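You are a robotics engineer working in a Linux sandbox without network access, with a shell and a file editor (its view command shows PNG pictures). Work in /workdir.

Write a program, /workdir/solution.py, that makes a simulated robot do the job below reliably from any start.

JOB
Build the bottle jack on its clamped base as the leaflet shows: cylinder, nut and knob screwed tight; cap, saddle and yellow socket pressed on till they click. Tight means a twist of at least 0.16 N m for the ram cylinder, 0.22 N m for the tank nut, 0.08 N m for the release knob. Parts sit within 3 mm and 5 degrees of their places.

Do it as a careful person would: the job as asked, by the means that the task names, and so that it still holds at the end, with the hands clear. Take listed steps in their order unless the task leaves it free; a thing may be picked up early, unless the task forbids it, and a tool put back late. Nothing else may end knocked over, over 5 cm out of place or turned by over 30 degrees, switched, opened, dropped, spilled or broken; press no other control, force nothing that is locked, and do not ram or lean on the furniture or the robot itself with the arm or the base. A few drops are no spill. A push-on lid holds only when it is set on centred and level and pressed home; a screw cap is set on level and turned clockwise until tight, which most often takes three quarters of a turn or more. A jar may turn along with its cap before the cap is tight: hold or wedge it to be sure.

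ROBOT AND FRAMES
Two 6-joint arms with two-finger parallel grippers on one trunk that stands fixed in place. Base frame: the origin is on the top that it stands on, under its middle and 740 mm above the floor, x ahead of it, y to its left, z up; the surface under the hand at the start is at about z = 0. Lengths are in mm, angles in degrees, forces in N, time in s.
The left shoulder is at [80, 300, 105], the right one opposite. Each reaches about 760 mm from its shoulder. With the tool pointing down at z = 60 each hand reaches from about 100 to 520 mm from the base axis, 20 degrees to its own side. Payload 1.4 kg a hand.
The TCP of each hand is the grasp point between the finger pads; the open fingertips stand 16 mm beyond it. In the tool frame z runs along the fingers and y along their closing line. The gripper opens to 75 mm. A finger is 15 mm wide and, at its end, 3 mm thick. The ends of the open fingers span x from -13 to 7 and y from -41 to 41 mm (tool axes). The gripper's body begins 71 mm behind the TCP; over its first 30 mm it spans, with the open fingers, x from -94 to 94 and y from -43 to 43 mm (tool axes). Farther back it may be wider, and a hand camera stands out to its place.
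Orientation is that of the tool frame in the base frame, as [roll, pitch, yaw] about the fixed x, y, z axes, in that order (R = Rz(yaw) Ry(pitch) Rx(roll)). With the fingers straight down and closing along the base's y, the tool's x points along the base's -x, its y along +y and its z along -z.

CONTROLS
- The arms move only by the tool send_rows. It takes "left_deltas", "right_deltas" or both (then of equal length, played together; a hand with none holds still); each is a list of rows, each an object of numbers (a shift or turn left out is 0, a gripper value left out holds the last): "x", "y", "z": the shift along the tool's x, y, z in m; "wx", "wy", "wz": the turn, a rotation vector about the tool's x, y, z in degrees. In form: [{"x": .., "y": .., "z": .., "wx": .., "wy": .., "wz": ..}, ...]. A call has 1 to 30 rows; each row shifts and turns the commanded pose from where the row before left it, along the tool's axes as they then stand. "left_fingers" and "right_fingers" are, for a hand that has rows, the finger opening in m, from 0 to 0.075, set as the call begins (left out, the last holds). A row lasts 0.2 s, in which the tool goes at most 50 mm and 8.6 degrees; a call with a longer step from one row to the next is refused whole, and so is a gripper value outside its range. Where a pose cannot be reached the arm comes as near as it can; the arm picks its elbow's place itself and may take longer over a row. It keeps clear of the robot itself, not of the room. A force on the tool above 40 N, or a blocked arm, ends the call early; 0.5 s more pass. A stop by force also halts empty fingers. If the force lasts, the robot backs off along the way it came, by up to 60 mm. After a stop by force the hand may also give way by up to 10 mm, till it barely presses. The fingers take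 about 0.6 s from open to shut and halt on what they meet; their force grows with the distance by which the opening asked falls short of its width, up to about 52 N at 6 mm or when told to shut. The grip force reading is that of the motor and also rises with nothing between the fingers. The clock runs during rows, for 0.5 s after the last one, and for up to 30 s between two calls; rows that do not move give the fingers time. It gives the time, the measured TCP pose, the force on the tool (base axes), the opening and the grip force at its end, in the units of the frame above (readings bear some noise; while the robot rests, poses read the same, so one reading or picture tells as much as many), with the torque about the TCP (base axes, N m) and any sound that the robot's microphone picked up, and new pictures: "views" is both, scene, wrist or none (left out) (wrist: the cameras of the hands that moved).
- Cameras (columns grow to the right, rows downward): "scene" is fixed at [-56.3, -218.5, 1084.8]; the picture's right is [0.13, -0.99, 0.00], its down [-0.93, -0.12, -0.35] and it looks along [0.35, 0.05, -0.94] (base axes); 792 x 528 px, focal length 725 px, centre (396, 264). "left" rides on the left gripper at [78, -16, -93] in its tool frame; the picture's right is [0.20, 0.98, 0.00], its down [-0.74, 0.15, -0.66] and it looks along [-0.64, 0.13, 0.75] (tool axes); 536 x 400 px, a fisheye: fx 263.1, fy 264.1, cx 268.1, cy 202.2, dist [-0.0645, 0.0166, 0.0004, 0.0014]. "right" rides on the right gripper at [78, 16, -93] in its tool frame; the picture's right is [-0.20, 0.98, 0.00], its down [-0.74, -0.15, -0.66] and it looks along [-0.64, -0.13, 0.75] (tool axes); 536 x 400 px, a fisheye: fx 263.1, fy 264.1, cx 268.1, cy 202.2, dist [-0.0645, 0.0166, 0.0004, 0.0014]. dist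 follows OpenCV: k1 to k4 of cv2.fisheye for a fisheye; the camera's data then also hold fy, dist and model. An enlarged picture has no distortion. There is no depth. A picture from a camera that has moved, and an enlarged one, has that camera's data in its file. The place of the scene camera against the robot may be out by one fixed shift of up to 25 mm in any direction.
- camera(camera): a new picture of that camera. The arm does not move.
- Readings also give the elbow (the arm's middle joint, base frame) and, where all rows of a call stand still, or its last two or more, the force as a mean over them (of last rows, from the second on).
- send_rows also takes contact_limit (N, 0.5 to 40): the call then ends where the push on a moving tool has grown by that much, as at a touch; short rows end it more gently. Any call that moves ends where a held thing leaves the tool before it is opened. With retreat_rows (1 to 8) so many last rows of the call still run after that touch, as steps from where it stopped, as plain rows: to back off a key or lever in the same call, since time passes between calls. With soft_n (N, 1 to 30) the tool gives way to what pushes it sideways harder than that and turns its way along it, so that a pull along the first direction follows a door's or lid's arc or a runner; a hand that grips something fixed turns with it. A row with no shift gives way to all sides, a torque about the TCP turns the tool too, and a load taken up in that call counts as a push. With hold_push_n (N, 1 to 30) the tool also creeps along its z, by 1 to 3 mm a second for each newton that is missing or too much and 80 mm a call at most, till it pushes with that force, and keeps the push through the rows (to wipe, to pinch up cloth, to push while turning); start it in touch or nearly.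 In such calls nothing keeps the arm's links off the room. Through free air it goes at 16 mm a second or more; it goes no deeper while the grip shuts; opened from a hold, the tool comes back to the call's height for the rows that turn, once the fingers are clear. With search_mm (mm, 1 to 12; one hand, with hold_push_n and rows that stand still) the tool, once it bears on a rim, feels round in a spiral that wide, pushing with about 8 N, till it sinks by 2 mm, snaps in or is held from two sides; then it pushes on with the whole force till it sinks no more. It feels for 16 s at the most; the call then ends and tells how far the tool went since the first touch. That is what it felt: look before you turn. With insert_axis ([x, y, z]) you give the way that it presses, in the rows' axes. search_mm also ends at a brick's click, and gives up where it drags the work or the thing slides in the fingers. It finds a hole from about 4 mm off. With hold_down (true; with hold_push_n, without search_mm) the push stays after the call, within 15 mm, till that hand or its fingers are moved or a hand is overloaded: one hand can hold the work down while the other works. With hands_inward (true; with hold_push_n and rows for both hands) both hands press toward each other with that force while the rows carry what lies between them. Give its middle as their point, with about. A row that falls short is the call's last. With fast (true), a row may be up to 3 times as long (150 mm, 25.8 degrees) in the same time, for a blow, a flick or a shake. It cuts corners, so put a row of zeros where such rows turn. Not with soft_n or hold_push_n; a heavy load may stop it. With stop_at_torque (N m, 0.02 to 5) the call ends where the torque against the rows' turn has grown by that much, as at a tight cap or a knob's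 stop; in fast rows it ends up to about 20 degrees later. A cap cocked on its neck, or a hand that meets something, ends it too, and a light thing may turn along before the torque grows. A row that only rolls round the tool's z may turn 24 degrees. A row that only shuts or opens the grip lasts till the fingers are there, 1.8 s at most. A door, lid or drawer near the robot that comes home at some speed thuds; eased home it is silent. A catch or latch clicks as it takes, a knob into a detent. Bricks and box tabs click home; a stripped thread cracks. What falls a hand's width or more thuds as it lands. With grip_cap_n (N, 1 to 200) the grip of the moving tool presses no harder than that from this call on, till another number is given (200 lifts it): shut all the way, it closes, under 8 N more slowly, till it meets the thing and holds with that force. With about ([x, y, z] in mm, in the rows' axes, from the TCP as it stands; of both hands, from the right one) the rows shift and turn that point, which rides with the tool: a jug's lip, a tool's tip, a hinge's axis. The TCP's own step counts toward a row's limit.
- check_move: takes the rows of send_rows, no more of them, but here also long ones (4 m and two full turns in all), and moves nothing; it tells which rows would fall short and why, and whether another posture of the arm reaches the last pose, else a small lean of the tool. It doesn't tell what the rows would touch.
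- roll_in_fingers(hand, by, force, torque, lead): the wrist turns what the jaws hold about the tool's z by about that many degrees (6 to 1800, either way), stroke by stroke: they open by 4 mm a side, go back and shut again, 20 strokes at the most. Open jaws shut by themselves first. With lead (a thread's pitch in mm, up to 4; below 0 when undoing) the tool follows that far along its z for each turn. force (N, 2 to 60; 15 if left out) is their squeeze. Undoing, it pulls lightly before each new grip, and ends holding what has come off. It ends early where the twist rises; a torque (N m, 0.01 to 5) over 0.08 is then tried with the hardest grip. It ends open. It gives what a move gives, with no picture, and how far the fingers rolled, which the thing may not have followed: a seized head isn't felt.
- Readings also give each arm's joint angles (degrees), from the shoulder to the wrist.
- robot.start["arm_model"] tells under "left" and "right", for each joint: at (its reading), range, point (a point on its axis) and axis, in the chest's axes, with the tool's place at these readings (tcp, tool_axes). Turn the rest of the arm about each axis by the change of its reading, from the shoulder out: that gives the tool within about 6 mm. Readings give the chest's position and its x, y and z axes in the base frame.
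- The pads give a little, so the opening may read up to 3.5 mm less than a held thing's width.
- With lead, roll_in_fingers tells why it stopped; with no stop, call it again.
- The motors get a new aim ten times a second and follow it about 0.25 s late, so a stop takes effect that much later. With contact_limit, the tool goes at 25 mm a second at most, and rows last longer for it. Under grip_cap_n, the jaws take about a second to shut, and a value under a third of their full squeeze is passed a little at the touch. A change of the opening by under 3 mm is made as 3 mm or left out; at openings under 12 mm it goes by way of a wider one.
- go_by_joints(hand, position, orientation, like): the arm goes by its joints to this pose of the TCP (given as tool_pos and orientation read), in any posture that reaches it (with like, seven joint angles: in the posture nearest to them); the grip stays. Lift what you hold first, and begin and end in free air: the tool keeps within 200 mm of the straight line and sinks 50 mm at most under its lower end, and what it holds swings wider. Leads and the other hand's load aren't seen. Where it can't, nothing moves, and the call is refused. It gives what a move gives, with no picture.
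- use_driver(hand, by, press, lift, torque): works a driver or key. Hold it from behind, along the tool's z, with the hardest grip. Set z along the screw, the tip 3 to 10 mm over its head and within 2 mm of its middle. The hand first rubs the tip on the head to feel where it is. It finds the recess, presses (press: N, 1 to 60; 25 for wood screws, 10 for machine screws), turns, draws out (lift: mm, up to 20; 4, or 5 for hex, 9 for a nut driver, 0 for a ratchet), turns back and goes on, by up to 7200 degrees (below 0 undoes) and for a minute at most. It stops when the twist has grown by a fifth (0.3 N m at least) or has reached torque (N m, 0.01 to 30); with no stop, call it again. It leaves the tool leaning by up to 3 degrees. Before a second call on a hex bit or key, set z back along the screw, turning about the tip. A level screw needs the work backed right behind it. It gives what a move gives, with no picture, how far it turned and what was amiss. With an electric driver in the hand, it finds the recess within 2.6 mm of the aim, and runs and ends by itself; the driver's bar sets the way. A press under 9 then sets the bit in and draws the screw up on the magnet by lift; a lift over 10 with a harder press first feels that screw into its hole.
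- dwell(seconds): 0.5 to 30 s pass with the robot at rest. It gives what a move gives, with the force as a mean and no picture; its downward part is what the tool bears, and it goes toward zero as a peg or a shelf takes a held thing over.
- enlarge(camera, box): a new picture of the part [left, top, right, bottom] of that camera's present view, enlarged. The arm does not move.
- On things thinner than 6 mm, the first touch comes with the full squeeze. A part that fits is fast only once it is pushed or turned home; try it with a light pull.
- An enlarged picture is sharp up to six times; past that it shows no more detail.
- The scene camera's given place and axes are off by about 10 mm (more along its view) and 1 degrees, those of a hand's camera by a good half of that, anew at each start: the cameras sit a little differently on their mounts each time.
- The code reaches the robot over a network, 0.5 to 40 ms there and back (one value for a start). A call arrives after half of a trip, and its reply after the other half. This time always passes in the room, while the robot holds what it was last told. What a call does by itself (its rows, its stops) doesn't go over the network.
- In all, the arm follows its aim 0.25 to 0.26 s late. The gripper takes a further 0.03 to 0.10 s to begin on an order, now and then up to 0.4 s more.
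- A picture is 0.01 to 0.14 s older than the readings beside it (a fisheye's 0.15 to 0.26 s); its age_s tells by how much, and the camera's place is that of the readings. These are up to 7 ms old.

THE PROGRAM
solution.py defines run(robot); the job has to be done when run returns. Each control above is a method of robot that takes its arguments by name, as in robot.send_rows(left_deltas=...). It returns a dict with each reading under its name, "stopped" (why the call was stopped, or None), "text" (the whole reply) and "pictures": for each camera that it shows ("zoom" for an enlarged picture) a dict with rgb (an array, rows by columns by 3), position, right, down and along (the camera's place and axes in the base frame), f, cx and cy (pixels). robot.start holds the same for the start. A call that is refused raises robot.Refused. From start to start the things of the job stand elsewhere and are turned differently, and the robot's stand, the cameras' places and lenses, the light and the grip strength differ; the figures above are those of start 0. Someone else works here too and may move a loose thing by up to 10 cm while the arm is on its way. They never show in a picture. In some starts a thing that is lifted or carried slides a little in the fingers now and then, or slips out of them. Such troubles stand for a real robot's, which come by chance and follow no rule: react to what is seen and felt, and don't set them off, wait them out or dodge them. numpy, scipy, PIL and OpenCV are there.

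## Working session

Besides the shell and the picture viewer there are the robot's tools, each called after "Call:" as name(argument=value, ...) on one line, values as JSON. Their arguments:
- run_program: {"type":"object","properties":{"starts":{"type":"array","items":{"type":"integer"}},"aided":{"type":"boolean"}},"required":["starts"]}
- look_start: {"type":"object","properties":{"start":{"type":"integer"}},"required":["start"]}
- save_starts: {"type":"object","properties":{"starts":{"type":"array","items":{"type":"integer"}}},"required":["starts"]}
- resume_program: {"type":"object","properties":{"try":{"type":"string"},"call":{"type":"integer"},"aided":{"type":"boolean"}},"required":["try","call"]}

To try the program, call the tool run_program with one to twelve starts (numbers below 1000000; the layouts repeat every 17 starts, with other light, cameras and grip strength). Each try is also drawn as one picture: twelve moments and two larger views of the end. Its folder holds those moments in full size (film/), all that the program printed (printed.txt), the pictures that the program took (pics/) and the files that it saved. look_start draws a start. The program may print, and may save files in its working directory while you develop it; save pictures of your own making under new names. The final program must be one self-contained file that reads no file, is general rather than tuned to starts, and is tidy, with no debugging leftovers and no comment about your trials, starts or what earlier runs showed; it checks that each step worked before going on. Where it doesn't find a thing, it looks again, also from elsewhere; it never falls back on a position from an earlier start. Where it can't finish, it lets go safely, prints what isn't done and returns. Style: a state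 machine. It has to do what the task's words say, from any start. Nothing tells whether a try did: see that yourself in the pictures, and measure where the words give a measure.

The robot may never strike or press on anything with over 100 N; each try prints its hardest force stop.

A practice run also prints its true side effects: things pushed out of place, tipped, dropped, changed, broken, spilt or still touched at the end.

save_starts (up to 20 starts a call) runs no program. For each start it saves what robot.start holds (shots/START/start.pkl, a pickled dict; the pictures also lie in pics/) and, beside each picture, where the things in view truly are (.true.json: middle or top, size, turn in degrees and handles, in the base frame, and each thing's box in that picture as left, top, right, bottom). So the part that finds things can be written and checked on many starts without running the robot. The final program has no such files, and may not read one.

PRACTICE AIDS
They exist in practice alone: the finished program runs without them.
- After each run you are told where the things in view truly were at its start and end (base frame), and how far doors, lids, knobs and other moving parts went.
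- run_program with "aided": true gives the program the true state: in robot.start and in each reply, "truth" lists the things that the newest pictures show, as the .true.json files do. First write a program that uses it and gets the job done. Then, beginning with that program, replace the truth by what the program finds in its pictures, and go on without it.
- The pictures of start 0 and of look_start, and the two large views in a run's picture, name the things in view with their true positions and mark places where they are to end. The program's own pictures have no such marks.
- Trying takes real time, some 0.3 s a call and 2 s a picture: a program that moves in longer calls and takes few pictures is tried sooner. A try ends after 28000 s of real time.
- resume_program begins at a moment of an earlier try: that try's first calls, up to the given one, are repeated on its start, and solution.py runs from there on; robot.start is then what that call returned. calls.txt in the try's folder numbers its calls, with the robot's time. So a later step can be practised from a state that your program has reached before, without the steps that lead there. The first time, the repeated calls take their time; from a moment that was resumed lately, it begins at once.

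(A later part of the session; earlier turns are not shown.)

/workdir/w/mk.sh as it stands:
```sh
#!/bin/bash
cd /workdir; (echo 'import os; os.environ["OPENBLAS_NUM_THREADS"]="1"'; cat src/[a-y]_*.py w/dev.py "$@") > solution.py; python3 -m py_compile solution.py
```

```bash
cd /workdir; cat src/i_plan.py src/k_work.py
```

```text
# ---------------------------------------------------------------------------
# The parts, in the leaflet's order, and how to get each to its seat
# ---------------------------------------------------------------------------

@dataclasses.dataclass(frozen=True)
class Part:
    seat: tuple          # its foot in the jack's frame, when home
    width: float         # across the grip
    band: tuple          # the heights between which it can be gripped
    heights: tuple       # where to grip it
    squeeze: float       # N
    mass: float          # kg
    clear: float         # it is free of the jack this far over the seat,
    fine: float          # the close fit begins here,
    stop: float = 0.0    # and here it meets its thread or its catch
    onto: str = "jack"   # the thing that centres it
    clicks: bool = False
    pitch: float = 0.0
    torque: float = 0.0  # N m that count as tight
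    lean: float = 20.0   # the favoured lean of the tool
    yaws: int = 24       # like grips around its axis


PARTS = {
    "knob": Part((50, -40, 22), 23.7, (22.5, 32), (27,), 35, 0.04, 12, 12, 7.5, pitch=1.25, torque=0.08, lean=10),
    "cap": Part((50, 34, 24), 18, (1, 13.4), (8, 10.5), 35, 0.01, 8, 8, 1.5, clicks=True, lean=10),
    "seal": Part((0, 0, 18), 58, (0, 3.4), (1.8,), 14, 0.01, 9, 9, lean=0),
    "cylinder": Part((0, 0, 18), 32, (10, 101), (70, 85), 45, 0.25, 9, 8.6, 4.5, pitch=1.5, torque=0.16),
    "ram": Part((0, 0, 18), 24, (114, 132.5), (125,), 50, 0.42, 112, 112, onto="cylinder", lean=30),
    "tank": Part((0, 0, 22), 56, (5, 99), (65, 80), 35, 0.25, 139, 4.6, lean=30),
    "nut": Part((0, 0, 122), 44, (10.5, 22.5), (17.5, 19), 35, 0.15, 39, 20.5, 4.5, "ram", pitch=1.5, torque=0.22, yaws=6),
    "saddle": Part((0, 0, 152), 30, (0.5, 15), (8,), 50, 0.07, 8, 8, 1.5, "ram", clicks=True),
    "plunger": Part((92, -2, 24), 12, (39, 58), (50,), 35, 0.05, 36, 36),
    "socket": Part((92, 2, 74), 19, (22.3, 22.3), (22.3,), 50, 0.05, 10, 10, 1.5, clicks=True, lean=10, yaws=1),
}
FINGERS_DOWN = np.diag([-1.0, 1.0, -1.0])
HOVER = 14.0
IMPOSSIBLE = -1000.0


def jaw_opening(name, gap=5.0):
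    return min(75.0, PARTS[name].width + 2 * gap + 6 * (name == "nut"))


@functools.lru_cache(maxsize=None)
def grasps(name):
    """Tool poses in the part's frame, the worth of each, and its three ways out (shifts in the tool's axes)."""
    part, shape, found = PARTS[name], SHAPES[name], []
    if name == "socket":
        frames = [pose((0, y, 0)) @ spin(yaw) for y in (4, 14) for yaw in (90, -90)]
        contact = np.linspace((0, -31, 22.3), (0, 31, 22.3), 80)
    else:
        frames, contact = [np.eye(4)], np.outer(np.linspace(*part.band, 80), EZ)
    length = norm(contact[-1] - contact[0])
    hand, shut = hand_spheres(part.width + 6), np.vstack([hand_spheres(0), hand_spheres(part.width / 2)])
    depths = (9.5, 13.5) if name == "seal" else (0, 4, 8, 10.5) if length < 20 or name == "socket" else (0,)
    for frame, lean, height, depth in itertools.product(frames, range(-170, 181, 10), part.heights, depths):
        G = frame @ pose(height * EZ, rot(EY * -lean) @ FINGERS_DOWN) @ pose(-depth * EZ)
        x, _, z = apply(inv(G), contact).T
        pad = length * np.mean((z < 16) & (z > -14) & (x < 6) & (x > 0.886 * z - 20))
        if (shape.distance(apply(G, hand[:, :3]), 45) - hand[:, 3] < 2 + 2 * (hand[:, 2] < -60)).any():
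            continue
        ways = []
        for way in WAYS_OUT:
            reaches = np.arange(10, 125, 5)
            gaps = (shape.distance(apply(G, shut[:, :3] + reaches[:, None, None] * way), 55) - shut[:, 3]).min(1)
            hits = (shape.distance(apply(G, hand[:, :3] + reaches[:, None, None] * way), 45) - hand[:, 3]).min() < 0
            ways.append(way * reaches[np.argmax(gaps > 12)] if gaps.max() > 12 and not hits else np.full(3, np.nan))
        found.append((G, 3 * min(pad / min(length, 18), 1) - 3 - abs(lean - part.lean) / 40 - depth / 30 - 2 * (depth > 12), ways))
    return tuple(np.array(column) for column in zip(*found))


def raised(T, height):
    T = np.array(T)
    T[..., 2, 3] += height
    return T


def backed_off(T, way):
    T = np.array(T)
    T[..., :3, 3] += (T[..., :3, :3] @ way[..., None])[..., 0]
    return T


class Site:
    """A pose of a part, and how well each grasp of each hand can take or leave it there."""

    def __init__(self, cell, name, T, lift, seat=False):
        self.cell, self.name, self.T, self.lift, self.seat = cell, name, T, lift, seat
        self.screwing = seat and PARTS[name].pitch > 0
        yaws = 24 if self.screwing else PARTS[name].yaws
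        self.turns = np.array([spin(360 * k / yaws) for k in range(yaws)])
        G, _, ways = grasps(name)
        tools = T @ self.turns @ G[:, None]
        self.merit, self.checked = np.full((2, *tools.shape[:2], 3), IMPOSSIBLE), False
        for merit, arm in zip(self.merit, cell.arms.values()):
            g, k = np.nonzero(tools[..., 2, 2] < -0.15)
            reach = arm.margin(tools[g, k]) > 2
            g, k = g[reach], k[reach]
            margin = np.min([arm.margin(raised(tools[g, k], height)) for height in (0, lift)], 0)
            sideways = np.abs(arm.joints(tools[g, k])[:, 4:]) @ (1 / 150, 1 / 300)
            for w in range(3):
                least = np.minimum(margin, arm.margin(backed_off(tools[g, k], ways[g, w])) + 1)
                merit[g, k, w] = np.where(least > 2, np.minimum(least - 8, 0) / 5 - sideways - 0.4 * w, IMPOSSIBLE)
        self.sum_up()

    def check_room(self):
        """Take into account what stands around."""
        G, _, ways = grasps(self.name)
        tools, spheres = self.T @ self.turns @ G[:, None], hand_spheres(jaw_opening(self.name, 4))
        lowest = 2 + 6 * self.seat if self.name == "seal" else -3 * (self.seat and PARTS[self.name].clicks)
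        for merit, arm in zip(self.merit, self.cell.arms.values()):
            room = np.full(tools.shape[:2], -1.0)
            pending = merit.max(2) > IMPOSSIBLE
            for height in (self.lift, lowest):
                if pending.any():
                    gaps = arm.clearance(raised(tools[pending], height), spheres, [self.name], False)
                    room[pending] = gaps if height == self.lift else np.minimum(room[pending], gaps)
                    pending &= room > 0
            for w in range(3):
                g, k = np.nonzero(pending & (merit[..., w] > IMPOSSIBLE))
                gaps = np.full(room.shape, -1.0)
                if len(g):
                    gaps[g, k] = np.min([room[g, k]] + [
                        arm.clearance(backed_off(tools[g, k], ways[g, w] * share), spheres, [self.name], False)
                        for share in (0.45, 1)], 0)
                merit[..., w] = np.where(gaps > 0, merit[..., w] - 6 / (np.abs(gaps) + 1.5), IMPOSSIBLE)
                pending &= gaps < np.minimum(room, 6)
        self.checked = True
        self.sum_up()

    def sum_up(self):
        self.total = self.merit.max(3)
        if self.screwing:
            free = np.cumprod([np.roll(self.total > -4, k, axis=2) for k in range(1, 9)], 0)
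            self.sweep = 15 * free.sum(0)
            self.total = np.where(self.sweep >= 60, self.total + (self.sweep - 120) / 40, IMPOSSIBLE)
        self.worth = self.total.max(2)

    def hold(self, hand, g):
        """The best way for a hand to use a grasp here."""
        G, _, ways = grasps(self.name)
        k = self.total[hand, g].argmax()
        return Hold(self.cell.arms[HANDS[hand]], self.T, self.turns[k] @ G[g], ways[g, self.merit[hand, g, k].argmax()],
                    self.lift, self.sweep[hand, g, k] if self.screwing else 0)


@dataclasses.dataclass
class Hold:
    arm: Arm
    part: np.ndarray    # the part's pose
    grasp: np.ndarray   # the tool in the part's frame
    way: np.ndarray     # the way out of it
    lift: float
    sweep: float        # degrees that the tool can turn clockwise from here

    def tool(self):
        return self.part @ self.grasp


def best_chain(sites):
    """The best chain of legs from the first site to the last, each leg a pair of holds; and its worth."""
    grasp_worth = grasps(sites[0].name)[1]
    while True:
        worth = np.array([site.worth + grasp_worth / 2 for site in sites]).reshape(len(sites), -1)
        legs = np.array([(worth + row).max(1) for row in worth]) - 3
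        chains, totals = [[0, k] for k in range(len(sites))], legs[0]
        for _ in range(2):
            longer = totals[:, None] + legs
            chains = [chains[via] + [k] if longer[via, k] > totals[k] else chains[k]
                      for k, via in enumerate(longer.argmax(0))]
            totals = np.maximum(totals, longer.max(0))
        chain = chains[-1]
        if totals[-1] < IMPOSSIBLE / 2:
            return [], IMPOSSIBLE
        unchecked = [sites[k] for k in chain if not sites[k].checked]
        if not unchecked:
            choices = [divmod(int((worth[a] + worth[b]).argmax()), len(grasp_worth)) for a, b in zip(chain, chain[1:])]
            return [(sites[a].hold(*c), sites[b].hold(*c)) for a, b, c in zip(chain, chain[1:], choices)], totals[-1] + 3
        unchecked[0].check_room()


# ---------------------------------------------------------------------------
# Handling: take a part, set it on its seat, fasten it, let go
# ---------------------------------------------------------------------------

def resting(across, yaw=3.0):
    """How far a thing that stands on the table may be off."""
    return spreads(across, across, 0.3, 0.2, 0.2, yaw)


def close_on(arm, name):
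    """Shut the fingers on a part; if they meet its wider foot, try again a little higher."""
    part = PARTS[name]
    for _ in range(4):
        width = arm.jaws(0, part.squeeze)
        arm.forget_lag(1)
        if part.width - 5 < width < part.width + 2:
            return
        arm.jaws(jaw_opening(name))
        if width < part.width:
            break
        arm.settle(raised(arm.tool(), 1.5), 0.6)
    raise Setback(f"the fingers did not close on the {name}")


def take(cell, name, hold):
    """Look at a part from close by and grip it."""
    arm = hold.arm
    arm.jaws(jaw_opening(name, 8))
    arm.travel(backed_off(hold.tool(), hold.way))
    for share, doubt in ((0.4, 5.0), (0.0, 1.5)):
        seen = cell.sight(arm.hand, name, hold.part, resting(doubt))
        if seen is None:
            raise Setback(f"the {name} is not where it was")
        hold.part = cell.things[name] = seen
        if share:
            arm.settle(backed_off(hold.tool(), hold.way), tolerance=4, tries=2)
        arm.line(backed_off(hold.tool(), hold.way * share + unit(hold.way) * 2), step=8, lead=0.5)
    arm.settle(hold.tool())
    close_on(arm, name)
    seen = cell.sight(arm.hand, name, hold.part, spreads(1, 1, 0.3, 0.7, 0.7, 3))
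    arm.held, arm.grip = name, inv(arm.tool()) @ (hold.part if seen is None else seen)
    del cell.things[name]


def lift(cell, arm, height):
    """Take over the held part's weight and draw it straight up."""
    start = arm.tool()
    arm.load = PARTS[arm.held].mass
    arm.press(start, 0)
    for level in np.linspace(0, height + 6, 6 if height > 20 else 2)[1:]:
        arm.nudge(raised(start, level), arm.grip[:3, 3])
    cell.sight_held(arm, 1, 1)


def find_seat(cell, arm, name):
    """The part's seat as this hand's camera sees it from where it is."""
    part = PARTS[name]
    jack = cell.sight_jack(arm.hand)
    jack = cell.rig.jack() if jack is None else jack
    seat = jack @ pose(part.seat)
    if part.onto != "jack":
        under = jack @ cell.built[part.onto]
        seen = cell.sight(arm.hand, part.onto, under, spreads(0.5, 0.5, 0.3, 0.2, 0.2, 0.1))
        if seen is not None:
            top = SHAPES[part.onto].high * EZ
            seat = shifted(seat, (apply(seen, top) - apply(under, top)) * (1, 1, 0))
    return seat


def tool_over(arm, seat, height):
    """The tool pose that puts the held part straight over its seat, at about the tool's present heading."""
    lying = inv(seat) @ arm.tool() @ arm.grip
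    turn = 0.0 if arm.held == "socket" else heading(lying[:3, 0])
    return seat @ pose(height * EZ) @ spin(turn) @ inv(arm.grip)


def height_over(arm, seat):
    return (inv(seat) @ arm.tool() @ arm.grip)[2, 3]


def lower(arm, seat, height, step):
    """Bring the held part down its seat's axis, correcting its course at each step."""
    while True:
        now = height_over(arm, seat)
        arm.nudge(tool_over(arm, seat, max(height, now - step)), arm.grip[:3, 3])
        if now - step <= height:
            return


def steer_in(cell, arm, seat, fine):
    """Guide the held part into the mouth of its fit, a millimetre at a time."""
    for _ in range(24):
        off = (inv(seat) @ arm.tool() @ arm.grip)[:3, 3]
        if off[2] < fine - 3 or arm.push() > 3.5:
            break
        astray = norm(off[:2]) > 0.6 and fine < off[2] < fine + 2.5
        arm.nudge(tool_over(arm, seat, off[2] - 1.3 * (not astray)), arm.grip[:3, 3])
    log("entered", off, (inv(cell.rig.jack()) @ seat)[:3, 3])  # dev


def sink(arm, seat):
    """Let the held part down along whatever guides it, till it rests."""
    for _ in range(40):
        height = height_over(arm, seat)
        if arm.push() > 4.5 or height < -8:
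            return
        arm.line(raised(arm.tool(), -np.clip(height / 3, 2, 10)), 6, lead=np.array([0.8, 0.8, 1, 1, 1, 1]))


def wiggle(arm, seat, radius):
    """Rub the held part round on the rim that it rests on, so that it finds its fit."""
    middle = tool_over(arm, seat, height_over(arm, seat))
    angles = np.linspace(0, 4 * math.pi, 25)
    radii = radius * np.sin(angles / 4)
    aims = [arm.aim_for(shifted(middle, (r * math.cos(a), r * math.sin(a), 0)), 2.5) for a, r in zip(angles, radii)]
    arm.send(glide(arm.aim, aims[0], 6) + aims[1:])
    arm.press(tool_over(arm, seat, height_over(arm, seat)), 0)


def set_on(cell, name, hold):
    """Carry the held part over its seat and let it down into it; gives the seat as seen."""
    arm, part = hold.arm, PARTS[name]
    arm.travel(raised(hold.tool(), hold.lift))
    cell.sight_held(arm, 2, 2)
    seat = find_seat(cell, arm, name)
    lower(arm, seat, part.clear + 8, 10)
    lower(arm, seat, part.fine + 5, 20)
    cell.sight_held(arm, 0.5, 0.5)
    seat = find_seat(cell, arm, name)
    steer_in(cell, arm, seat, part.fine)
    for radius in (2.0, 3.0, 4.0, 3.0, None):
        sink(arm, seat)
        cell.sight_held(arm, 1, 1)
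        tips = -apply(inv(arm.grip), 16 * EZ)[2] * (name == "seal")
        log("stalled", (inv(seat) @ arm.tool() @ arm.grip)[:3, 3], tips)  # dev
        if height_over(arm, seat) < max(part.stop, tips) + 2:
            return seat
        if radius:
            wiggle(arm, seat, radius)
    raise Setback(f"the {name} does not go onto its seat")


def screw(cell, arm, seat, sweep):
    """Turn the held part clockwise, stroke by stroke, till it takes well over its torque."""
    name, part = arm.held, PARTS[arm.held]
    sweep -= sweep % (360 // part.yaws)
    arm.load, height = 0.0, max(part.stop, height_over(arm, seat))
    home = tool_over(arm, seat, 0)

    def turned(angles):
        return [seat @ spin(-a) @ inv(seat) @ raised(home, max(height - part.pitch * a / 360, 0)) for a in angles]

    for _ in range(int((part.stop / part.pitch + 3) * 360 / sweep)):
        aims = [arm.aim_for(T, 2.5) for T in turned(np.arange(0, sweep + 1, 6))]
        arm.send(glide(arm.aim, aims[0], 6) + aims[1:], rest=0)
        log("stroke", height, height_over(arm, seat), arm.twist())  # dev
        tight = arm.twist() > part.torque + 0.05 and arm.twist(5) > part.torque + 0.11
        arm.relax()
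        arm.jaws(jaw_opening(name))
        height -= part.pitch * sweep / 360
        aims = [arm.aim_for(raised(T, 0.5)) for T in turned(np.arange(sweep, -1, -7.5))]
        arm.send(glide(arm.aim, aims[1], 6) + aims[2:], rest=1)
        if tight:
            return
        arm.settle(turned([0])[0], 1.4, 3)
        close_on(arm, name)
    raise Setback(f"the {name} does not get tight")


def click(cell, arm, seat):
    """Press the held part straight down, harder and harder, till it is heard to snap on."""
    for force in range(6, 33, 2):
        if cell.heard[-1:] in (["snap"], ["click"]):
            return
        arm.press(tool_over(arm, seat, height_over(arm, seat)), force)
    raise Setback(f"the {arm.held} does not click")


def let_go(cell, arm):
    """Leave the held part where it rests, and draw the hand back."""
    name = arm.held
    arm.load = 0.0
    arm.relax()
    cell.things[name] = arm.tool() @ arm.grip
    arm.jaws(jaw_opening(name))
    arm.held = None
    arm.withdraw()
```

```bash
cd /workdir; cat w/dev.py w/exp4.py w/lib.py w/lay.py w/ld.py w/tab.py w/fake.py w/ov.py w/lg w/cfg.py w/a4.py
```

```text
import pickle,time,os
LOG=open('log.txt','w');T0=time.time()
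np.set_printoptions(precision=2,suppress=True,linewidth=200)
cv2.setNumThreads(1)
NCALL=[0];REC=open('rec.pkl','wb')
def log(*a): print(f'[{NCALL[0]}|{time.time()-T0:.0f}|{time.process_time():.0f}]',*[round(float(x),2) if isinstance(x,(float,np.floating)) else x for x in a],file=LOG,flush=True)
NAMES={'tank seal':'seal','jack ram':'ram','oil tank':'tank','pump plunger':'plunger','overload valve cap':'cap','release knob':'knob','ram cylinder':'cylinder','tank nut':'nut','jack saddle':'saddle','handle socket':'socket','valve stand':'stand','tube rack':'rack','seal rest':'rest','leaflet':'leaflet'}
TRUTH={}
def true_pose(t): return pose((*t['centre'][:2],t['foot_top_z'][0] if not t['tilt'] else 0),rot(EZ*(t['yaw']+30*(t['name']=='tank nut'))))
class Spy:
    def __init__(s,r):
        s.r=r;s.start=r.start;s.Refused=r.Refused;s.note(r.start)
    def note(s,r):
        for t in r.get('truth') or []: TRUTH[NAMES.get(t['name'],t['name'])]=dict(t,call=NCALL[0])
    def __getattr__(s,n):
        def f(**k):
            NCALL[0]+=1
            r=getattr(s.r,n)(**k);s.note(r);return r
        return f
def pack(p,cell):
    return dict(jpg=cv2.imencode('.png',p.rgb)[1],f=p.f,cx=p.centre[0]+.5,cy=p.centre[1]+.5,position=p.told[:3,3],right=p.told[:3,0],down=p.told[:3,1],along=p.told[:3,2],camera=p.camera,
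      stance=None if p.stance is None else (p.stance.hand,p.stance.q,p.stance.play),opening=cell.arms[p.camera].value('gripper_width') if p.stance else 0)

def keep(pic,name,fit):
    os.makedirs('ov',exist_ok=True)
    im=(255*(pic.rgb[:,:,::-1]/255.)**(1/1.4)).astype(np.uint8)
    X,_=fit.samples(fit.T)
    for u in pic.project(X): cv2.circle(im,(int(round(u[0]*16)),int(round(u[1]*16))),14,(255,255,0),-1,cv2.LINE_AA,4)
    cv2.putText(im,f'{NCALL[0]} {name} {fit.score:.2f}',(5,25),0,.9,(255,0,255),2)
    cv2.imwrite(f'ov/{NCALL[0]:04d}_{name}.jpg',im)
def trace(c,control,k):
    h='left' if 'left_deltas' in k or k.get('hand')=='left' else 'right';a=c.arms[h];r=c.reply
    pickle.dump((NCALL[0],h,a.aim,a.reading(),r.get(h+'_mean force') or r[h+'_ft_force'],r[h+'_wrist_torque'],a.load,a.held,r['stopped']),REC);REC.flush()
    T=a.tool() if a.held is None else a.tool()@a.grip
    if 'jack' in c.things: T=inv(c.things['jack'])@T
    o={q:(round(v,3) if isinstance(v,float) else v) for q,v in k.items() if q not in('left_deltas','right_deltas','insert_axis','about')}
    extra=[l for l in r['text'].split('\n') if not l.startswith(('left_','right_','chest','t:','truth','left joints','right joints'))]
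    log('   >',h[0],len(k.get(h+'_deltas',[])),' '.join(f'{q.split("_")[-2 if q.endswith(("_n","_mm")) else -1]}={v}' for q,v in o.items()),r['t'],T[:3,3].round(1),'tilt',np.degrees(T[:2,2]).round(1),'F',np.array(r.get(h+'_mean force') or r[h+'_ft_force']).round(1),'L',a.lead()[:3].round(1),'Tz',r[h+'_wrist_torque'][2],'w',a.value('gripper_width'),a.value('grip_force'),*[e[:130] for e in extra])
def snapshot(c,tag):
    r=c.rig
    pickle.dump(dict(call=NCALL[0],lenses=c.lenses,mounts=r.mounts,x=r.x,mean=r.mean,cov=r.cov,s=[(s['expect'].__name__,None if s['stance'] is None else s['stance'].__dict__,s['fit']) for s in r.sightings],things=c.things,built=c.built,truth=TRUTH,arms={h:(a.play,a.load,a.held,a.grip,a.aim) for h,a in c.arms.items()}),open(f'state_{tag}.pkl','wb'))
    log('SNAPSHOT',tag,NCALL[0])
def restore(robot,path):
    d=pickle.load(open(path,'rb'));robot.start=dict(robot.start,pictures=d['lenses']);c=Cell(robot);r=c.rig
    r.mounts,r.x,r.mean,r.cov=d['mounts'],d['x'],d['mean'],d['cov'];c.things,c.built=d['things'],d['built'];NCALL[0]=d['call'];TRUTH.update(d['truth'])
    for e,st,f in d['s']:
        s=None
        if st: s=Stance(st['hand'],st['q']);s.__dict__.update(st)
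        r.sightings.append(dict(expect=getattr(r,e),stance=s,fit=f,x=None))
    for h,v in d['arms'].items(): a=c.arms[h];a.play,a.load,a.held,a.grip,a.aim=v
    return c
def boot(robot):
    c=Cell(robot);rng=np.random.default_rng(0)
    for a in c.arms.values(): a.rise(220)
    for a in c.arms.values(): a.park()
    robot.camera(camera='scene')
    for n,t in TRUTH.items(): c.things[n]=true_pose(t)
    J=c.things['stand']@pose((-238,-50,0));c.rig.x[:3]=c.rig.mean[:3]=[J[0,3],J[1,3],heading(J[:3,0])];c.rig.cov[:3,:3]=spreads(25,25,3)
    c.things['jack']=J
    for a in sorted(c.arms.values(),key=lambda a:norm(ARM_FOOT[a.hand]-J[:3,3])):
        V=c.viewpoints(a,apply(c.rig.jack(),(36,0,20)),(260,330,400),(15,35,55))
        for i in range(6):
            try: a.travel(V[rng.integers(len(V))])
            except Setback as e: log(e);continue
            if i<2: a.jaws((25,75)[i]);c.sight_fingers(a)
            c.sight_jack(a.hand)
        a.park()
    return c
def locate(c,n):
    T=true_pose(TRUTH[n]);a=c.arms['left' if T[1,3]>0 else 'right'];a.other().park()
    V=c.viewpoints(a,apply(T,SHAPES[n].middle),(220,280,340),(20,40))
    a.travel(V[np.argmin(np.abs(a.joints(V)-a.q).max(1))])
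    S=c.sight(a.hand,n,T,resting(14))
    d=(S-T)[:3,3]*(1,1,0)
    for m,t in TRUTH.items():
        if m not in c.built: c.things[m]=shifted(true_pose(t),d)
    c.things[n]=S
def show(c,n):
    c.robot.camera(camera='scene');t=TRUTH[n];log('TRUTH',n,t['call'],t['centre'],t['yaw'],t['tilt'],t['foot_top_z'],{k:v for k,v in t.items() if k not in('name','centre','size','yaw','tilt','foot_top_z','call','box')})
def step(c,n):
    p=PARTS[n];locate(c,n)
    legs,w=best_chain([Site(c,n,c.things[n],28 if n in('ram','plunger') else 15),Site(c,n,c.rig.jack()@pose(p.seat),p.clear+HOVER,True)])
    A,B=legs[0];a=A.arm;log('PLAN',n,a.hand,w,angle_between(A.grasp[:3,2],-EZ),A.grasp[2,3],B.sweep)
    a.other().park();take(c,n,A);lift(c,a,A.lift);c.heard.clear();seat=set_on(c,n,B)
    snapshot(c,n+'_set');show(c,n)
    if p.pitch: screw(c,a,seat,B.sweep)
    elif p.clicks: click(c,a,seat)
    let_go(c,a);show(c,n)
    J=c.sight_jack(a.hand);S=c.sight(a.hand,n,c.things[n],spreads(1,1,3,1,1,10))
    c.built[n]=inv(J if J is not None else c.rig.jack())@(S if S is not None else c.things[n]);log('BUILT',n,twist_between(pose(p.seat),c.built[n]),c.heard);c.built[n]=pose(p.seat)
def run(robot):
    robot=Spy(robot)
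    c=restore(robot,RESUME) if RESUME else boot(robot)
    try:
        for n in PARTS:
            if n in c.built or n not in STEPS: continue
            snapshot(c,n);step(c,n)
    except Exception:
        import traceback;log(traceback.format_exc())
import glob,pickle,sys,time,os
for _f in sorted(glob.glob('/workdir/src/[a-y]_*.py')): exec(compile(open(_f).read(),_f,'exec'))
np.set_printoptions(precision=2,suppress=True,linewidth=170)
def overlay(pic,items,scale=1,gain=1.0):
    im=(255*(pic.rgb[:,:,::-1]/255.)**(1/gain)).astype(np.uint8)
    im=cv2.resize(im,None,fx=scale,fy=scale,interpolation=cv2.INTER_CUBIC)
    for k,(shape,T) in enumerate(items):
        X,_=shape.visible_edges(inv(T)[:3,3])
        for u in (pic.project(apply(T,X))+0.5)*scale-0.5:
            if np.abs(u).max()<1e4: cv2.circle(im,(int(round(u[0]*16)),int(round(u[1]*16))),12,[(255,255,0),(255,0,255),(0,255,255),(0,255,0)][k%4],-1,cv2.LINE_AA,4)
    return im
def grid(ims,cols,size=None,name='/workdir/w/t.png'):
    if size: ims=[cv2.resize(i,size,interpolation=cv2.INTER_AREA) for i in ims]
    ims=list(ims)
    while len(ims)%cols: ims.append(np.zeros_like(ims[0]))
    cv2.imwrite(name,np.vstack([np.hstack(ims[i:i+cols]) for i in range(0,len(ims),cols)]))
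def log(*a): print(*[round(float(x),2) if isinstance(x,(float,np.floating)) else x for x in a])
def keep(*a): pass
def trace(*a): pass
def plot(series,size=(420,300),title='',line=False):
    im=np.full((size[1],size[0],3),255,np.uint8);A=np.vstack([np.c_[x,y] for x,y in series]);lo,hi=A.min(0),A.max(0)+1e-9
    f=lambda P:((np.array(P,float)-lo)/(hi-lo)*(size[0]-20,-(size[1]-40))+(10,size[1]-15)).astype(int)
    o=f((0,0));cv2.line(im,(int(o[0]),0),(int(o[0]),size[1]),(200,)*3);cv2.line(im,(0,int(o[1])),(size[0],int(o[1])),(200,)*3)
    for k,(x,y) in enumerate(series):
        c=[(200,0,0),(0,0,220),(0,150,0),(150,0,150),(0,150,200),(0,0,0)][k%6];P=f(np.c_[x,y])
        for p in P: cv2.circle(im,tuple(map(int,p)),2,c,-1)
        if line: cv2.polylines(im,[P.astype(np.int32)],False,c)
    cv2.putText(im,f'{title} x {lo[0]:.3g}..{hi[0]:.4g} y {lo[1]:.3g}..{hi[1]:.3g}',(3,14),0,.45,(0,0,0));cv2.rectangle(im,(0,0),size,(0,0,0));return im
from lib import *
import json
NAMES={'tank seal':'seal','jack ram':'ram','oil tank':'tank','pump plunger':'plunger','overload valve cap':'cap','release knob':'knob','ram cylinder':'cylinder','tank nut':'nut','jack saddle':'saddle','handle socket':'socket','valve stand':'stand','tube rack':'rack','seal rest':'rest','leaflet':'leaflet'}
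def layout(s):
    o={}
    for c in ('scene','left','right'):
        for t in json.load(open(f'/workdir/shots/{s}/pics/000_{c}.true.json'))['things']:
            o[NAMES[t['name']]]=pose((*t['centre'][:2],t['foot_top_z'][0] if not t['tilt'] else 0),rot(EZ*(t['yaw']+30*(t['name']=='tank nut'))))
    return o
def cell_for(s):
    class R: start=pickle.load(open(f'/workdir/shots/{s}/start.pkl','rb'))
    c=Cell(R);c.things=layout(s);return c
from lib import *
def unpack(d):
    d=dict(d,rgb=cv2.imdecode(d['jpg'],1));p=Picture(d);p.camera=d['camera'];p.stance=None if d['stance'] is None else Stance(*d['stance']);p.opening=d.get('opening',75);return p
def true_pose(t): return pose((*t['centre'][:2],t['foot_top_z'][0] if not t['tilt'] else 0),rot(EZ*t['yaw']))
def load(run):
    o=pickle.load(open(f'/workdir/runs/{run}/out.pkl','rb'));r=Rig(o['mounts']);r.x=o['x'];r.cov=o['cov'];o['rig']=r;return o
import json,collections
T=collections.defaultdict(dict)
for s in range(17):
    for c in ('scene','left','right'):
        for t in json.load(open(f'shots/{s}/pics/000_{c}.true.json'))['things']:
            T[t['name']][s]=t
for n,d in T.items():
    print(n,{tuple(t['size']) for t in d.values()},{t['tilt'] for t in d.values()},{tuple(t['foot_top_z']) for t in d.values()})
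    print('   ',' '.join(f"{s}:({t['centre'][0]:.0f},{t['centre'][1]:.0f},{t['yaw']:.0f})" for s,t in d.items()))
"""dry run of solution.py against a kinematic stub (no real pictures)"""
import sys,os,pickle,json,numpy as np
os.makedirs('/tmp/fk',exist_ok=True);os.chdir('/tmp/fk')
G={};exec(compile(open('/workdir/solution.py').read(),'/workdir/solution.py','exec'),G)
from scipy.spatial.transform import Rotation as Ro
class R:
    class Refused(Exception): pass
    def __init__(s,k):
        s.start=pickle.load(open(f'/workdir/shots/{k}/start.pkl','rb'));s.start['truth']=sum([json.load(open(f'/workdir/shots/{k}/pics/000_{c}.true.json'))['things'] for c in('scene','left','right')],[])
        s.r=dict(s.start);s.M={h:G['inv'](G['reading_pose'](s.r,h))@G['camera_pose'](s.r['pictures'][h]) for h in('left','right')}
    def send_rows(s,**k):
        s.r=dict(s.r)
        for h in('left','right'):
            T=G['reading_pose'](s.r,h)
            for r in k.get(h+'_deltas',[]):
                v=np.array([r.get(a,0) for a in('x','y','z','wx','wy','wz')],float);assert np.linalg.norm(v[:3])<=.05 and np.linalg.norm(v[3:])<=8.6,v
                T=T@G['pose'](v[:3]*1000,G['rot'](v[3:]))
            s.r[h+'_tool_pos']=T[:3,3];s.r[h+'_orientation']=Ro.from_matrix(T[:3,:3]).as_euler('xyz',degrees=True)
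            if h+'_fingers' in k: s.r[h+'_gripper_width']=k[h+'_fingers']*1000
        return s.r
    def camera(s,camera): return s.r
    def enlarge(s,camera,box):
        d=dict(s.start['pictures'][camera])
        if camera!='scene':
            C=G['reading_pose'](s.r,camera)@s.M[camera];d.update(position=C[:3,3],right=C[:3,0],down=C[:3,1],along=C[:3,2])
        return {'pictures':{'zoom':d}}
G['run'](R(int(sys.argv[1])))
from lib import *
run=glob.glob(f'/workdir/runs/{sys.argv[1]}*')[0]
fs=sorted(glob.glob(run+'/ov/*.jpg'));sel=[]
for a in sys.argv[2:]:
    lo,_,hi=a.partition('-');sel+=[f for f in fs if int(lo)<=int(os.path.basename(f)[:4])<=int(hi or lo)]
n=len(sel);cols=min(n,3 if n<=6 else 4 if n<=12 else 6);s=min(450,1300//cols)
grid([cv2.imread(f) for f in sel],cols,(s,s))
#!/bin/bash
# lg run from to
cat /workdir/runs/$1*/log.txt | awk -F'[[|]' -v a=${2:-0} -v b=${3:-99999} '{if($0~/^\[[0-9]+\|/)n=$2; if(n+0>=a+0&&n+0<=b+0)print}' | sed -E 's/ (right|left) joints allow.*//; s/^\[([0-9]+)\|[0-9]+\|[0-9]+\]/\1/; s/\[ +/[/g; s/ +\]/]/g' | tr -s ' ' | cut -c1-220
RESUME='/workdir/runs/016_start0/state_nut.pkl';STEPS=list(PARTS)[1:]
from lay import *
for s in map(int,sys.argv[1:]):
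    c=cell_for(s)
    if 'stand' not in c.things: print(s,'no stand');continue
    J=c.things['jack']=c.things['stand']@pose((-238,-55,0))
    for n,p in PARTS.items():
        seat=J@pose(p.seat)
        if n in c.things:
            t=time.time()
            legs,w=best_chain([Site(c,n,c.things[n],32 if n in('ram','plunger') else 15),Site(c,n,seat,p.clear+HOVER,True)])
            print(s,n,len(grasps(n)[0]),round(w,1),round(time.time()-t,1),*[(a.arm.hand,round(angle_between(a.grasp[:3,2],-EZ)),a.grasp[2,3].round(),a.way.round().tolist(),b.way.round().tolist(),int(b.sweep),a.arm.joints(a.tool())[3:].round().tolist()) for a,b in legs])
        c.things[n]=seat
```

```bash
cd /workdir; python3 w/tab.py; ls runs; cat w/mont.py; ls shots/0 shots/0/pics
```

```text
tank seal {(58.0, 58.0, 4.0)} {0} {(12.0, 16.0)}
    0:(282,-246,-81) 1:(230,37,-122) 2:(327,-514,-126) 3:(209,-428,-124) 4:(169,-168,-93) 5:(364,-352,-59) 6:(278,-222,-68) 7:(248,-266,-71) 8:(243,-230,-126) 9:(161,-93,-105) 10:(238,-100,-102) 11:(305,-400,-97) 12:(277,-324,-86) 13:(227,-352,-60) 14:(325,-295,-103) 15:(330,-296,-102) 16:(336,-587,-104)
jack ram {(24.0, 24.0, 142.0)} {0} {(6.0, 148.0)}
    0:(345,170,-59) 1:(705,211,-139) 2:(404,-8,-83) 3:(387,88,-91) 4:(399,313,-91) 5:(353,250,-119) 6:(283,209,-90) 7:(398,215,-106) 8:(406,132,-94) 9:(372,432,-105) 10:(359,374,-79) 11:(397,150,-96) 12:(282,139,-73) 13:(304,145,-85) 14:(350,281,-111) 15:(425,219,-76) 16:(464,-117,-68)
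oil tank {(56.0, 56.0, 100.0)} {0} {(0.0, 100.0)}
    0:(410,345,-23) 1:(490,21,25) 2:(140,-20,-29) 3:(301,1,170) 4:(161,176,-74) 5:(297,393,-1) 6:(481,207,62) 7:(264,346,-97) 8:(333,353,-5) 9:(368,593,179) 10:(508,558,-13) 11:(164,151,-14) 12:(184,-58,-169) 13:(91,55,160) 14:(378,454,-98) 15:(413,422,-31) 16:(132,-1,-28)
pump plunger {(12.0, 12.0, 60.0)} {0} {(6.0, 66.0)}
    0:(295,140,-59) 1:(667,255,-139) 2:(347,-15,-83) 3:(329,89,-91) 4:(341,314,-91) 5:(303,278,-119) 6:(225,209,-90) 7:(342,231,-106) 8:(348,135,-94) 9:(316,447,-105) 10:(302,363,-79) 11:(339,156,-96) 12:(226,122,-73) 13:(246,140,-85) 14:(296,302,-111) 15:(368,205,-76) 16:(411,-139,-68)
overload valve cap {(18.0, 18.0, 15.0)} {0, 25} {(-2.0, 23.0), (0.0, 15.0)}
    0:(285,-39,4) 1:(220,-17,-124) 2:(273,-151,-21) 3:(257,-355,101) 4:(476,182,10) 5:(443,-42,-165) 6:(326,-237,71) 7:(138,-107,178) 8:(421,-114,-178) 9:(324,-54,33) 10:(495,-42,-68) 11:(272,-52,97) 12:(440,-374,158) 13:(213,1,83) 14:(130,-206,63) 15:(361,-106,-43) 16:(227,-358,155)
release knob {(24.0, 24.0, 33.0)} {0, 68} {(-13.0, 31.0), (0.0, 33.0)}
    0:(260,-119,131) 1:(342,276,-96) 2:(233,-250,106) 3:(354,-286,87) 4:(519,-110,119) 5:(520,-167,-141) 6:(272,-57,75) 7:(140,-55,75) 8:(245,41,-109) 9:(164,88,28) 10:(271,171,-144) 11:(338,-286,34) 12:(406,-420,-67) 14:(228,-187,80) 15:(450,-106,6) 16:(477,-268,-67)
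ram cylinder {(32.0, 32.0, 112.0)} {0} {(0.0, 112.0)}
    0:(442,-23,68) 1:(477,397,12) 2:(409,101,14) 3:(277,-180,-13) 4:(169,437,34) 5:(332,-125,90) 6:(310,372,106) 7:(445,31,-154) 8:(440,304,49) 9:(535,213,-154) 10:(207,524,140) 11:(210,-63,-19) 12:(403,20,-36) 13:(294,333,96) 14:(430,51,111) 15:(482,-50,-94) 16:(174,-209,60)
tank nut {(56.0, 56.0, 23.0)} {0} {(0.0, 23.0)}
    0:(113,35,-74) 1:(456,270,-17) 2:(331,147,109) 3:(625,129,20) 4:(244,327,95) 5:(248,67,152) 6:(535,337,135) 7:(210,183,-89) 8:(153,125,98) 9:(526,304,122) 10:(173,301,-80) 11:(212,64,-157) 12:(509,217,94) 13:(565,202,-168) 14:(194,117,155) 15:(158,332,29) 16:(230,-288,93)
jack saddle {(30.0, 30.0, 16.0)} {0} {(0.0, 16.0)}
    0:(210,-67,104) 1:(129,61,-152) 2:(120,-479,13) 3:(492,-68,-70) 4:(264,-317,95) 5:(266,-14,71) 6:(512,99,45) 7:(305,-145,-178) 8:(166,-38,-58) 9:(337,44,3) 10:(150,-11,-149) 11:(331,-218,114) 12:(247,-237,-118) 13:(428,16,66) 14:(401,-239,0) 15:(170,-154,-97) 16:(258,-482,-162)
handle socket {(19.0, 64.0, 32.0)} {0} {(0.0, 32.0)}
    0:(484,89,-169) 1:(370,372,-13) 2:(304,-382,128) 3:(220,-274,-16) 4:(305,-93,53) 5:(157,-188,109) 6:(174,4,-172) 7:(20,-138,-17) 8:(145,-100,67) 9:(325,-228,-116) 10:(90,128,96) 11:(485,13,-52) 12:(477,-69,-112) 13:(248,-470,71) 14:(433,-39,176) 15:(245,91,172) 16:(557,-295,52)
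valve stand {(90.0, 64.0, 22.0)} {0} {(0.0, 22.0)}
    0:(430,-200,-90) 1:(375,-21,-135) 2:(430,-400,-90) 3:(430,-300,-90) 4:(430,-100,-90) 5:(430,-200,-90) 6:(430,-150,-90) 7:(380,-150,-90) 8:(380,-200,-90) 9:(430,0,-90) 10:(430,0,-90) 11:(430,-250,-90) 12:(380,-300,-90) 13:(380,-250,-90) 14:(380,-150,-90) 15:(430,-200,-90) 16:(430,-500,-90)
tube rack {(64.0, 186.0, 26.0)} {0} {(0.0, 26.0)}
    0:(351,174,-59) 1:(709,206,-139) 2:(411,-7,-83) 3:(394,87,-91) 4:(406,313,-91) 5:(359,246,-119) 6:(290,209,-90) 7:(405,213,-106) 8:(413,131,-94) 9:(379,430,-105) 10:(366,375,-79) 11:(404,149,-96) 12:(288,142,-73) 13:(311,146,-85) 14:(357,278,-111) 15:(432,220,-76) 16:(471,-114,-68)
seal rest {(80.0, 72.0, 12.0)} {0} {(0.0, 12.0)}
    0:(282,-246,-81) 1:(230,37,-122) 2:(327,-514,-126) 3:(209,-428,-124) 4:(169,-168,-93) 5:(364,-352,-59) 6:(278,-222,-68) 7:(248,-266,-71) 8:(243,-230,-126) 9:(161,-93,-105) 10:(238,-100,-102) 11:(305,-400,-97) 12:(277,-324,-86) 13:(227,-352,-60) 14:(325,-295,-103) 15:(330,-296,-102) 16:(336,-587,-104)
leaflet {(420.0, 193.0, 265.0)} {0} {(0.0, 265.0)}
    0:(599,-386,-84) 1:(457,-236,-136) 2:(591,-453,-93) 3:(614,-405,-85) 4:(659,-187,-88) 5:(661,-202,-92) 6:(599,-186,-95) 7:(534,-219,-91) 8:(575,-297,-94) 9:(592,-185,-94) 10:(640,-80,-85) 11:(608,-281,-97) 12:(593,-401,-86) 13:(592,-312,-94) 14:(614,-211,-89) 15:(616,-364,-89) 16:(588,-573,-93)
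002_start1
003_start0
004_start0
005_start0
006_start16
006_start4
006_start6
006_start8
007_start0
007_start17
007_start4
008_start0
008_start16
008_start4
009_start0
010_start0
011_start0
011_start4
012_start4
013_start4
014_start4
015_start0
015_start2
015_start4
016_start0
016_start2
016_start4
017_start4
018_start0
import pickle,numpy as np,cv2,json
ims=[]
for s in range(17):
    d=pickle.load(open(f'shots/{s}/start.pkl','rb'))
    im=d['pictures']['scene']['rgb'][:,:,::-1].copy()
    cv2.putText(im,str(s),(10,40),0,1.3,(0,255,255),3)
    ims.append(im)
    p=d['pictures']['scene'];print(s,p['position'],p['along'],p['f'],im.shape,d['left_tool_pos'],d['right_tool_pos'],d['chest position'],d['pictures']['left']['f'],d['pictures']['right']['f'])
for k in range(0,17,4):
    g=ims[k:k+4]
    while len(g)<4:g.append(np.zeros_like(ims[0]))
    cv2.imwrite(f'w/m{k//4}.png',np.vstack([np.hstack(g[:2]),np.hstack(g[2:])]))
shots/0:
pics
start.pkl

shots/0/pics:
000_left.json
000_left.png
000_left.true.json
000_right.json
000_right.png
000_right.true.json
000_scene.json
000_scene.png
000_scene.true.json
```

View /workdir/start0/pics/000_scene.png

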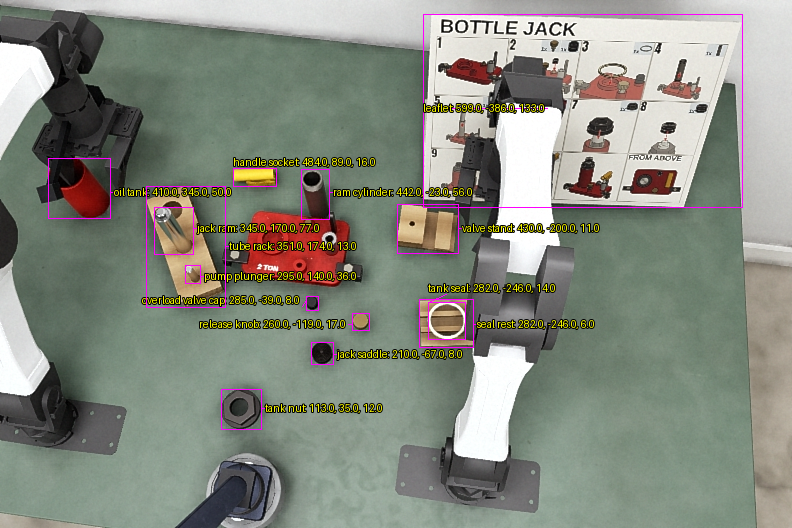

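```bash
cd /workdir; w/lg 018 440 | tail -22; tail -3 runs/018_start0/calls.txt; head -3 runs/018_start0/calls.txt; cd w; python3 ov.py 018 450-470
```

```text
452 > l 3 cap=200 fingers=0.06 718.7 [-1.9 -0.8 121.] tilt [0.2 -0.] F [1.1 -0.6 0.5] L [0.5 0.2 1.1] Tz -0.03 w 60.5 0.0
453 > l 6 720.5 [-0. -3.5 177.7] tilt [-7.7 30.5] F [-1.9 2.7 -2.2] L [0.7 0.4 1.3] Tz 0.01 w 60.5 0.0
454 TRUTH nut 454 [374.0, 36.0, 133.0] -45.0 0 [122.0, 145.0] {}
455 jack left 0.77 0.57 [0.19 -0.45 -0.29 0. 0.01 -0.]
456 sight left nut 0.54 0.88 [0.93 -1.88 0.75 -0.07 -0.29 5.38]
456 BUILT nut [-0.05 0.61 0.05 0.24 -0.43 170.25] []
456 SNAPSHOT saddle 456
457 > l 19 725.1 [-423.3 -192.6 318.2] tilt [-29.3 21.2] F [0.8 -0.5 -1.2] L [0.3 -0.1 -1.7] Tz 0.02 w 60.5 0.0
458 > r 17 729.2 [205.2 -148.3 158.2] tilt [-35. -9.2] F [0.6 -0.8 0.9] L [-0.6 -0.8 0.2] Tz 0.06 w 34.3 0.0
459 sight right saddle 0.37 1.0 [-7.17 2.14 0.28 0.04 -0.03 -0.01]
459 Traceback (most recent call last):
 File "solution.py", line 1696, in run
 snapshot(c,n);step(c,n)
 ~~~~^^^^^
 File "solution.py", line 1680, in step
 p=PARTS[n];locate(c,n)
 ~~~~~~^^^^^
 File "solution.py", line 1673, in locate
 d=(S-T)[:3,3]*(1,1,0)
 ~^~
TypeError: unsupported operand type(s) for -: 'NoneType' and 'float'

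457 725.1 s send_rows
458 729.2 s send_rows
459 729.2 s enlarge
1 2.6 s send_rows
2 4.9 s send_rows
3 8.1 s send_rows
```

View /workdir/w/t.png

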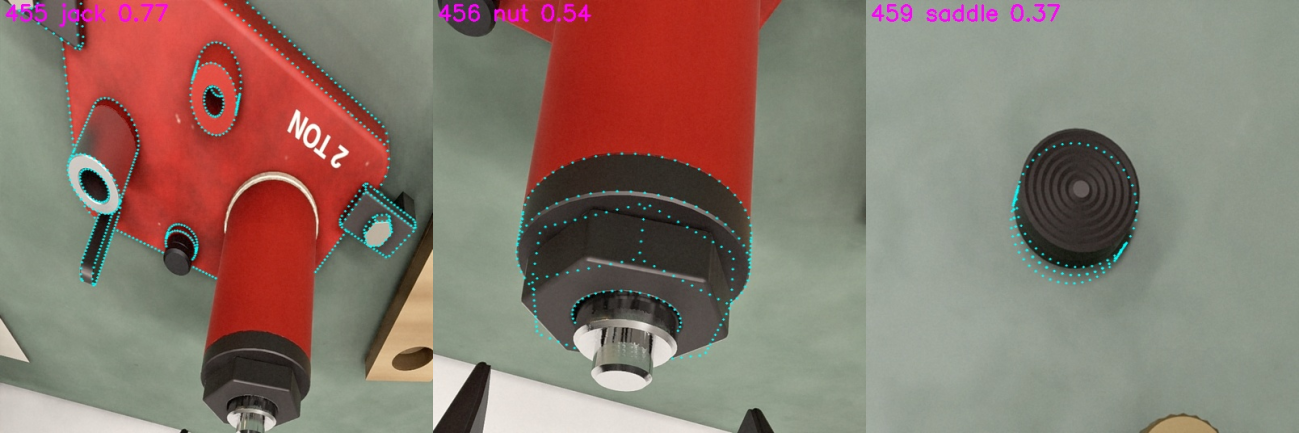

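```bash
cd /workdir/w; python3 a4.py 0 1 2 3 4 5 6 7 8 9 10 11 12 13 14 15 16 2>&1 | awk '{w[$2]=w[$2] " " $1 ":" $4} END{for(k in w) print k, w[k]}' | sed 's/-1000.0/X/g'
```

```text
socket  0:-2.0 1:-1.3 2:-2.3 3:-1.1 4:-2.0 5:-4.8 6:-1.3 7:-2.4 8:-1.3 9:-2.1 10:-1.2 11:X 12:-2.0 13:X 14:-1.5 15:-1.9 16:X
cap  0:-3.2 1:-3.5 2:-2.7 3:-2.7 4:-2.9 5:-3.0 6:-4.0 7:-2.7 8:-2.7 9:-2.9 10:-3.4 11:-2.8 12:-2.8 13:-2.7 14:-3.0 15:-3.2 16:-2.8
nut  0:-2.5 1:-3.8 2:-2.6 3:-5.2 4:-2.6 5:-2.3 6:-2.6 7:-2.7 8:-2.8 9:-2.4 10:X 11:-2.7 12:-3.0 13:-2.6 14:-2.7 15:-4.6 16:-2.6
tank  0:-1.0 1:-1.1 2:-1.0 3:-1.0 4:-1.0 5:-1.1 6:-1.0 7:-1.3 8:-0.9 9:-1.0 10:-1.0 11:-1.0 12:-1.1 13:-1.1 14:-1.0 15:-1.0 16:-1.0
plunger  0:-1.7 1:-2.8 2:-1.8 3:-1.8 4:-1.8 5:-1.7 6:-1.9 7:-1.7 8:-1.8 9:-1.7 10:-1.7 11:-1.9 12:-1.7 13:-1.7 14:-1.7 15:-1.7 16:-1.7
saddle  0:-2.5 1:-3.0 2:-2.7 3:-2.8 4:-3.6 5:-2.5 6:-2.5 7:-2.5 8:-2.5 9:-2.5 10:-2.5 11:-2.5 12:-2.6 13:-2.5 14:-3.0 15:-2.5 16:-2.5
ram  0:-2.0 1:-2.8 2:-1.8 3:-2.1 4:-1.8 5:-2.0 6:-2.1 7:-1.8 8:-2.0 9:-1.8 10:-1.7 11:-2.0 12:-1.8 13:-2.0 14:-1.8 15:-2.0 16:-1.8
cylinder  0:-1.0 1:-0.8 2:-0.9 3:-0.6 4:-0.7 5:-0.7 6:-0.4 7:-0.9 8:-0.6 9:-0.5 10:-0.4 11:-0.5 12:-0.5 13:-0.5 14:-0.6 15:-1.0 16:-0.9
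knob  0:-1.0 1:-1.1 2:-1.2 3:-1.2 4:-1.7 5:-1.3 6:-1.1 7:-1.0 8:-1.5 9:-1.0 10:-1.1 11:-1.0 12:-1.1 14:-1.1 15:-1.7 16:-1.1
seal  0:-3.0 1:-2.9 2:-2.7 3:-2.7 4:-3.1 5:-2.8 6:-3.9 7:-2.9 8:-2.6 9:-2.5 10:-2.5 11:-2.7 12:-2.8 13:-2.5 14:-2.9 15:-2.9 16:-2.6
```

```bash
cd /workdir; echo "RESUME=None;STEPS=['plunger','socket']" > w/cfg.py; w/mk.sh w/exp4.py w/cfg.py
```

```text
(no output)
```

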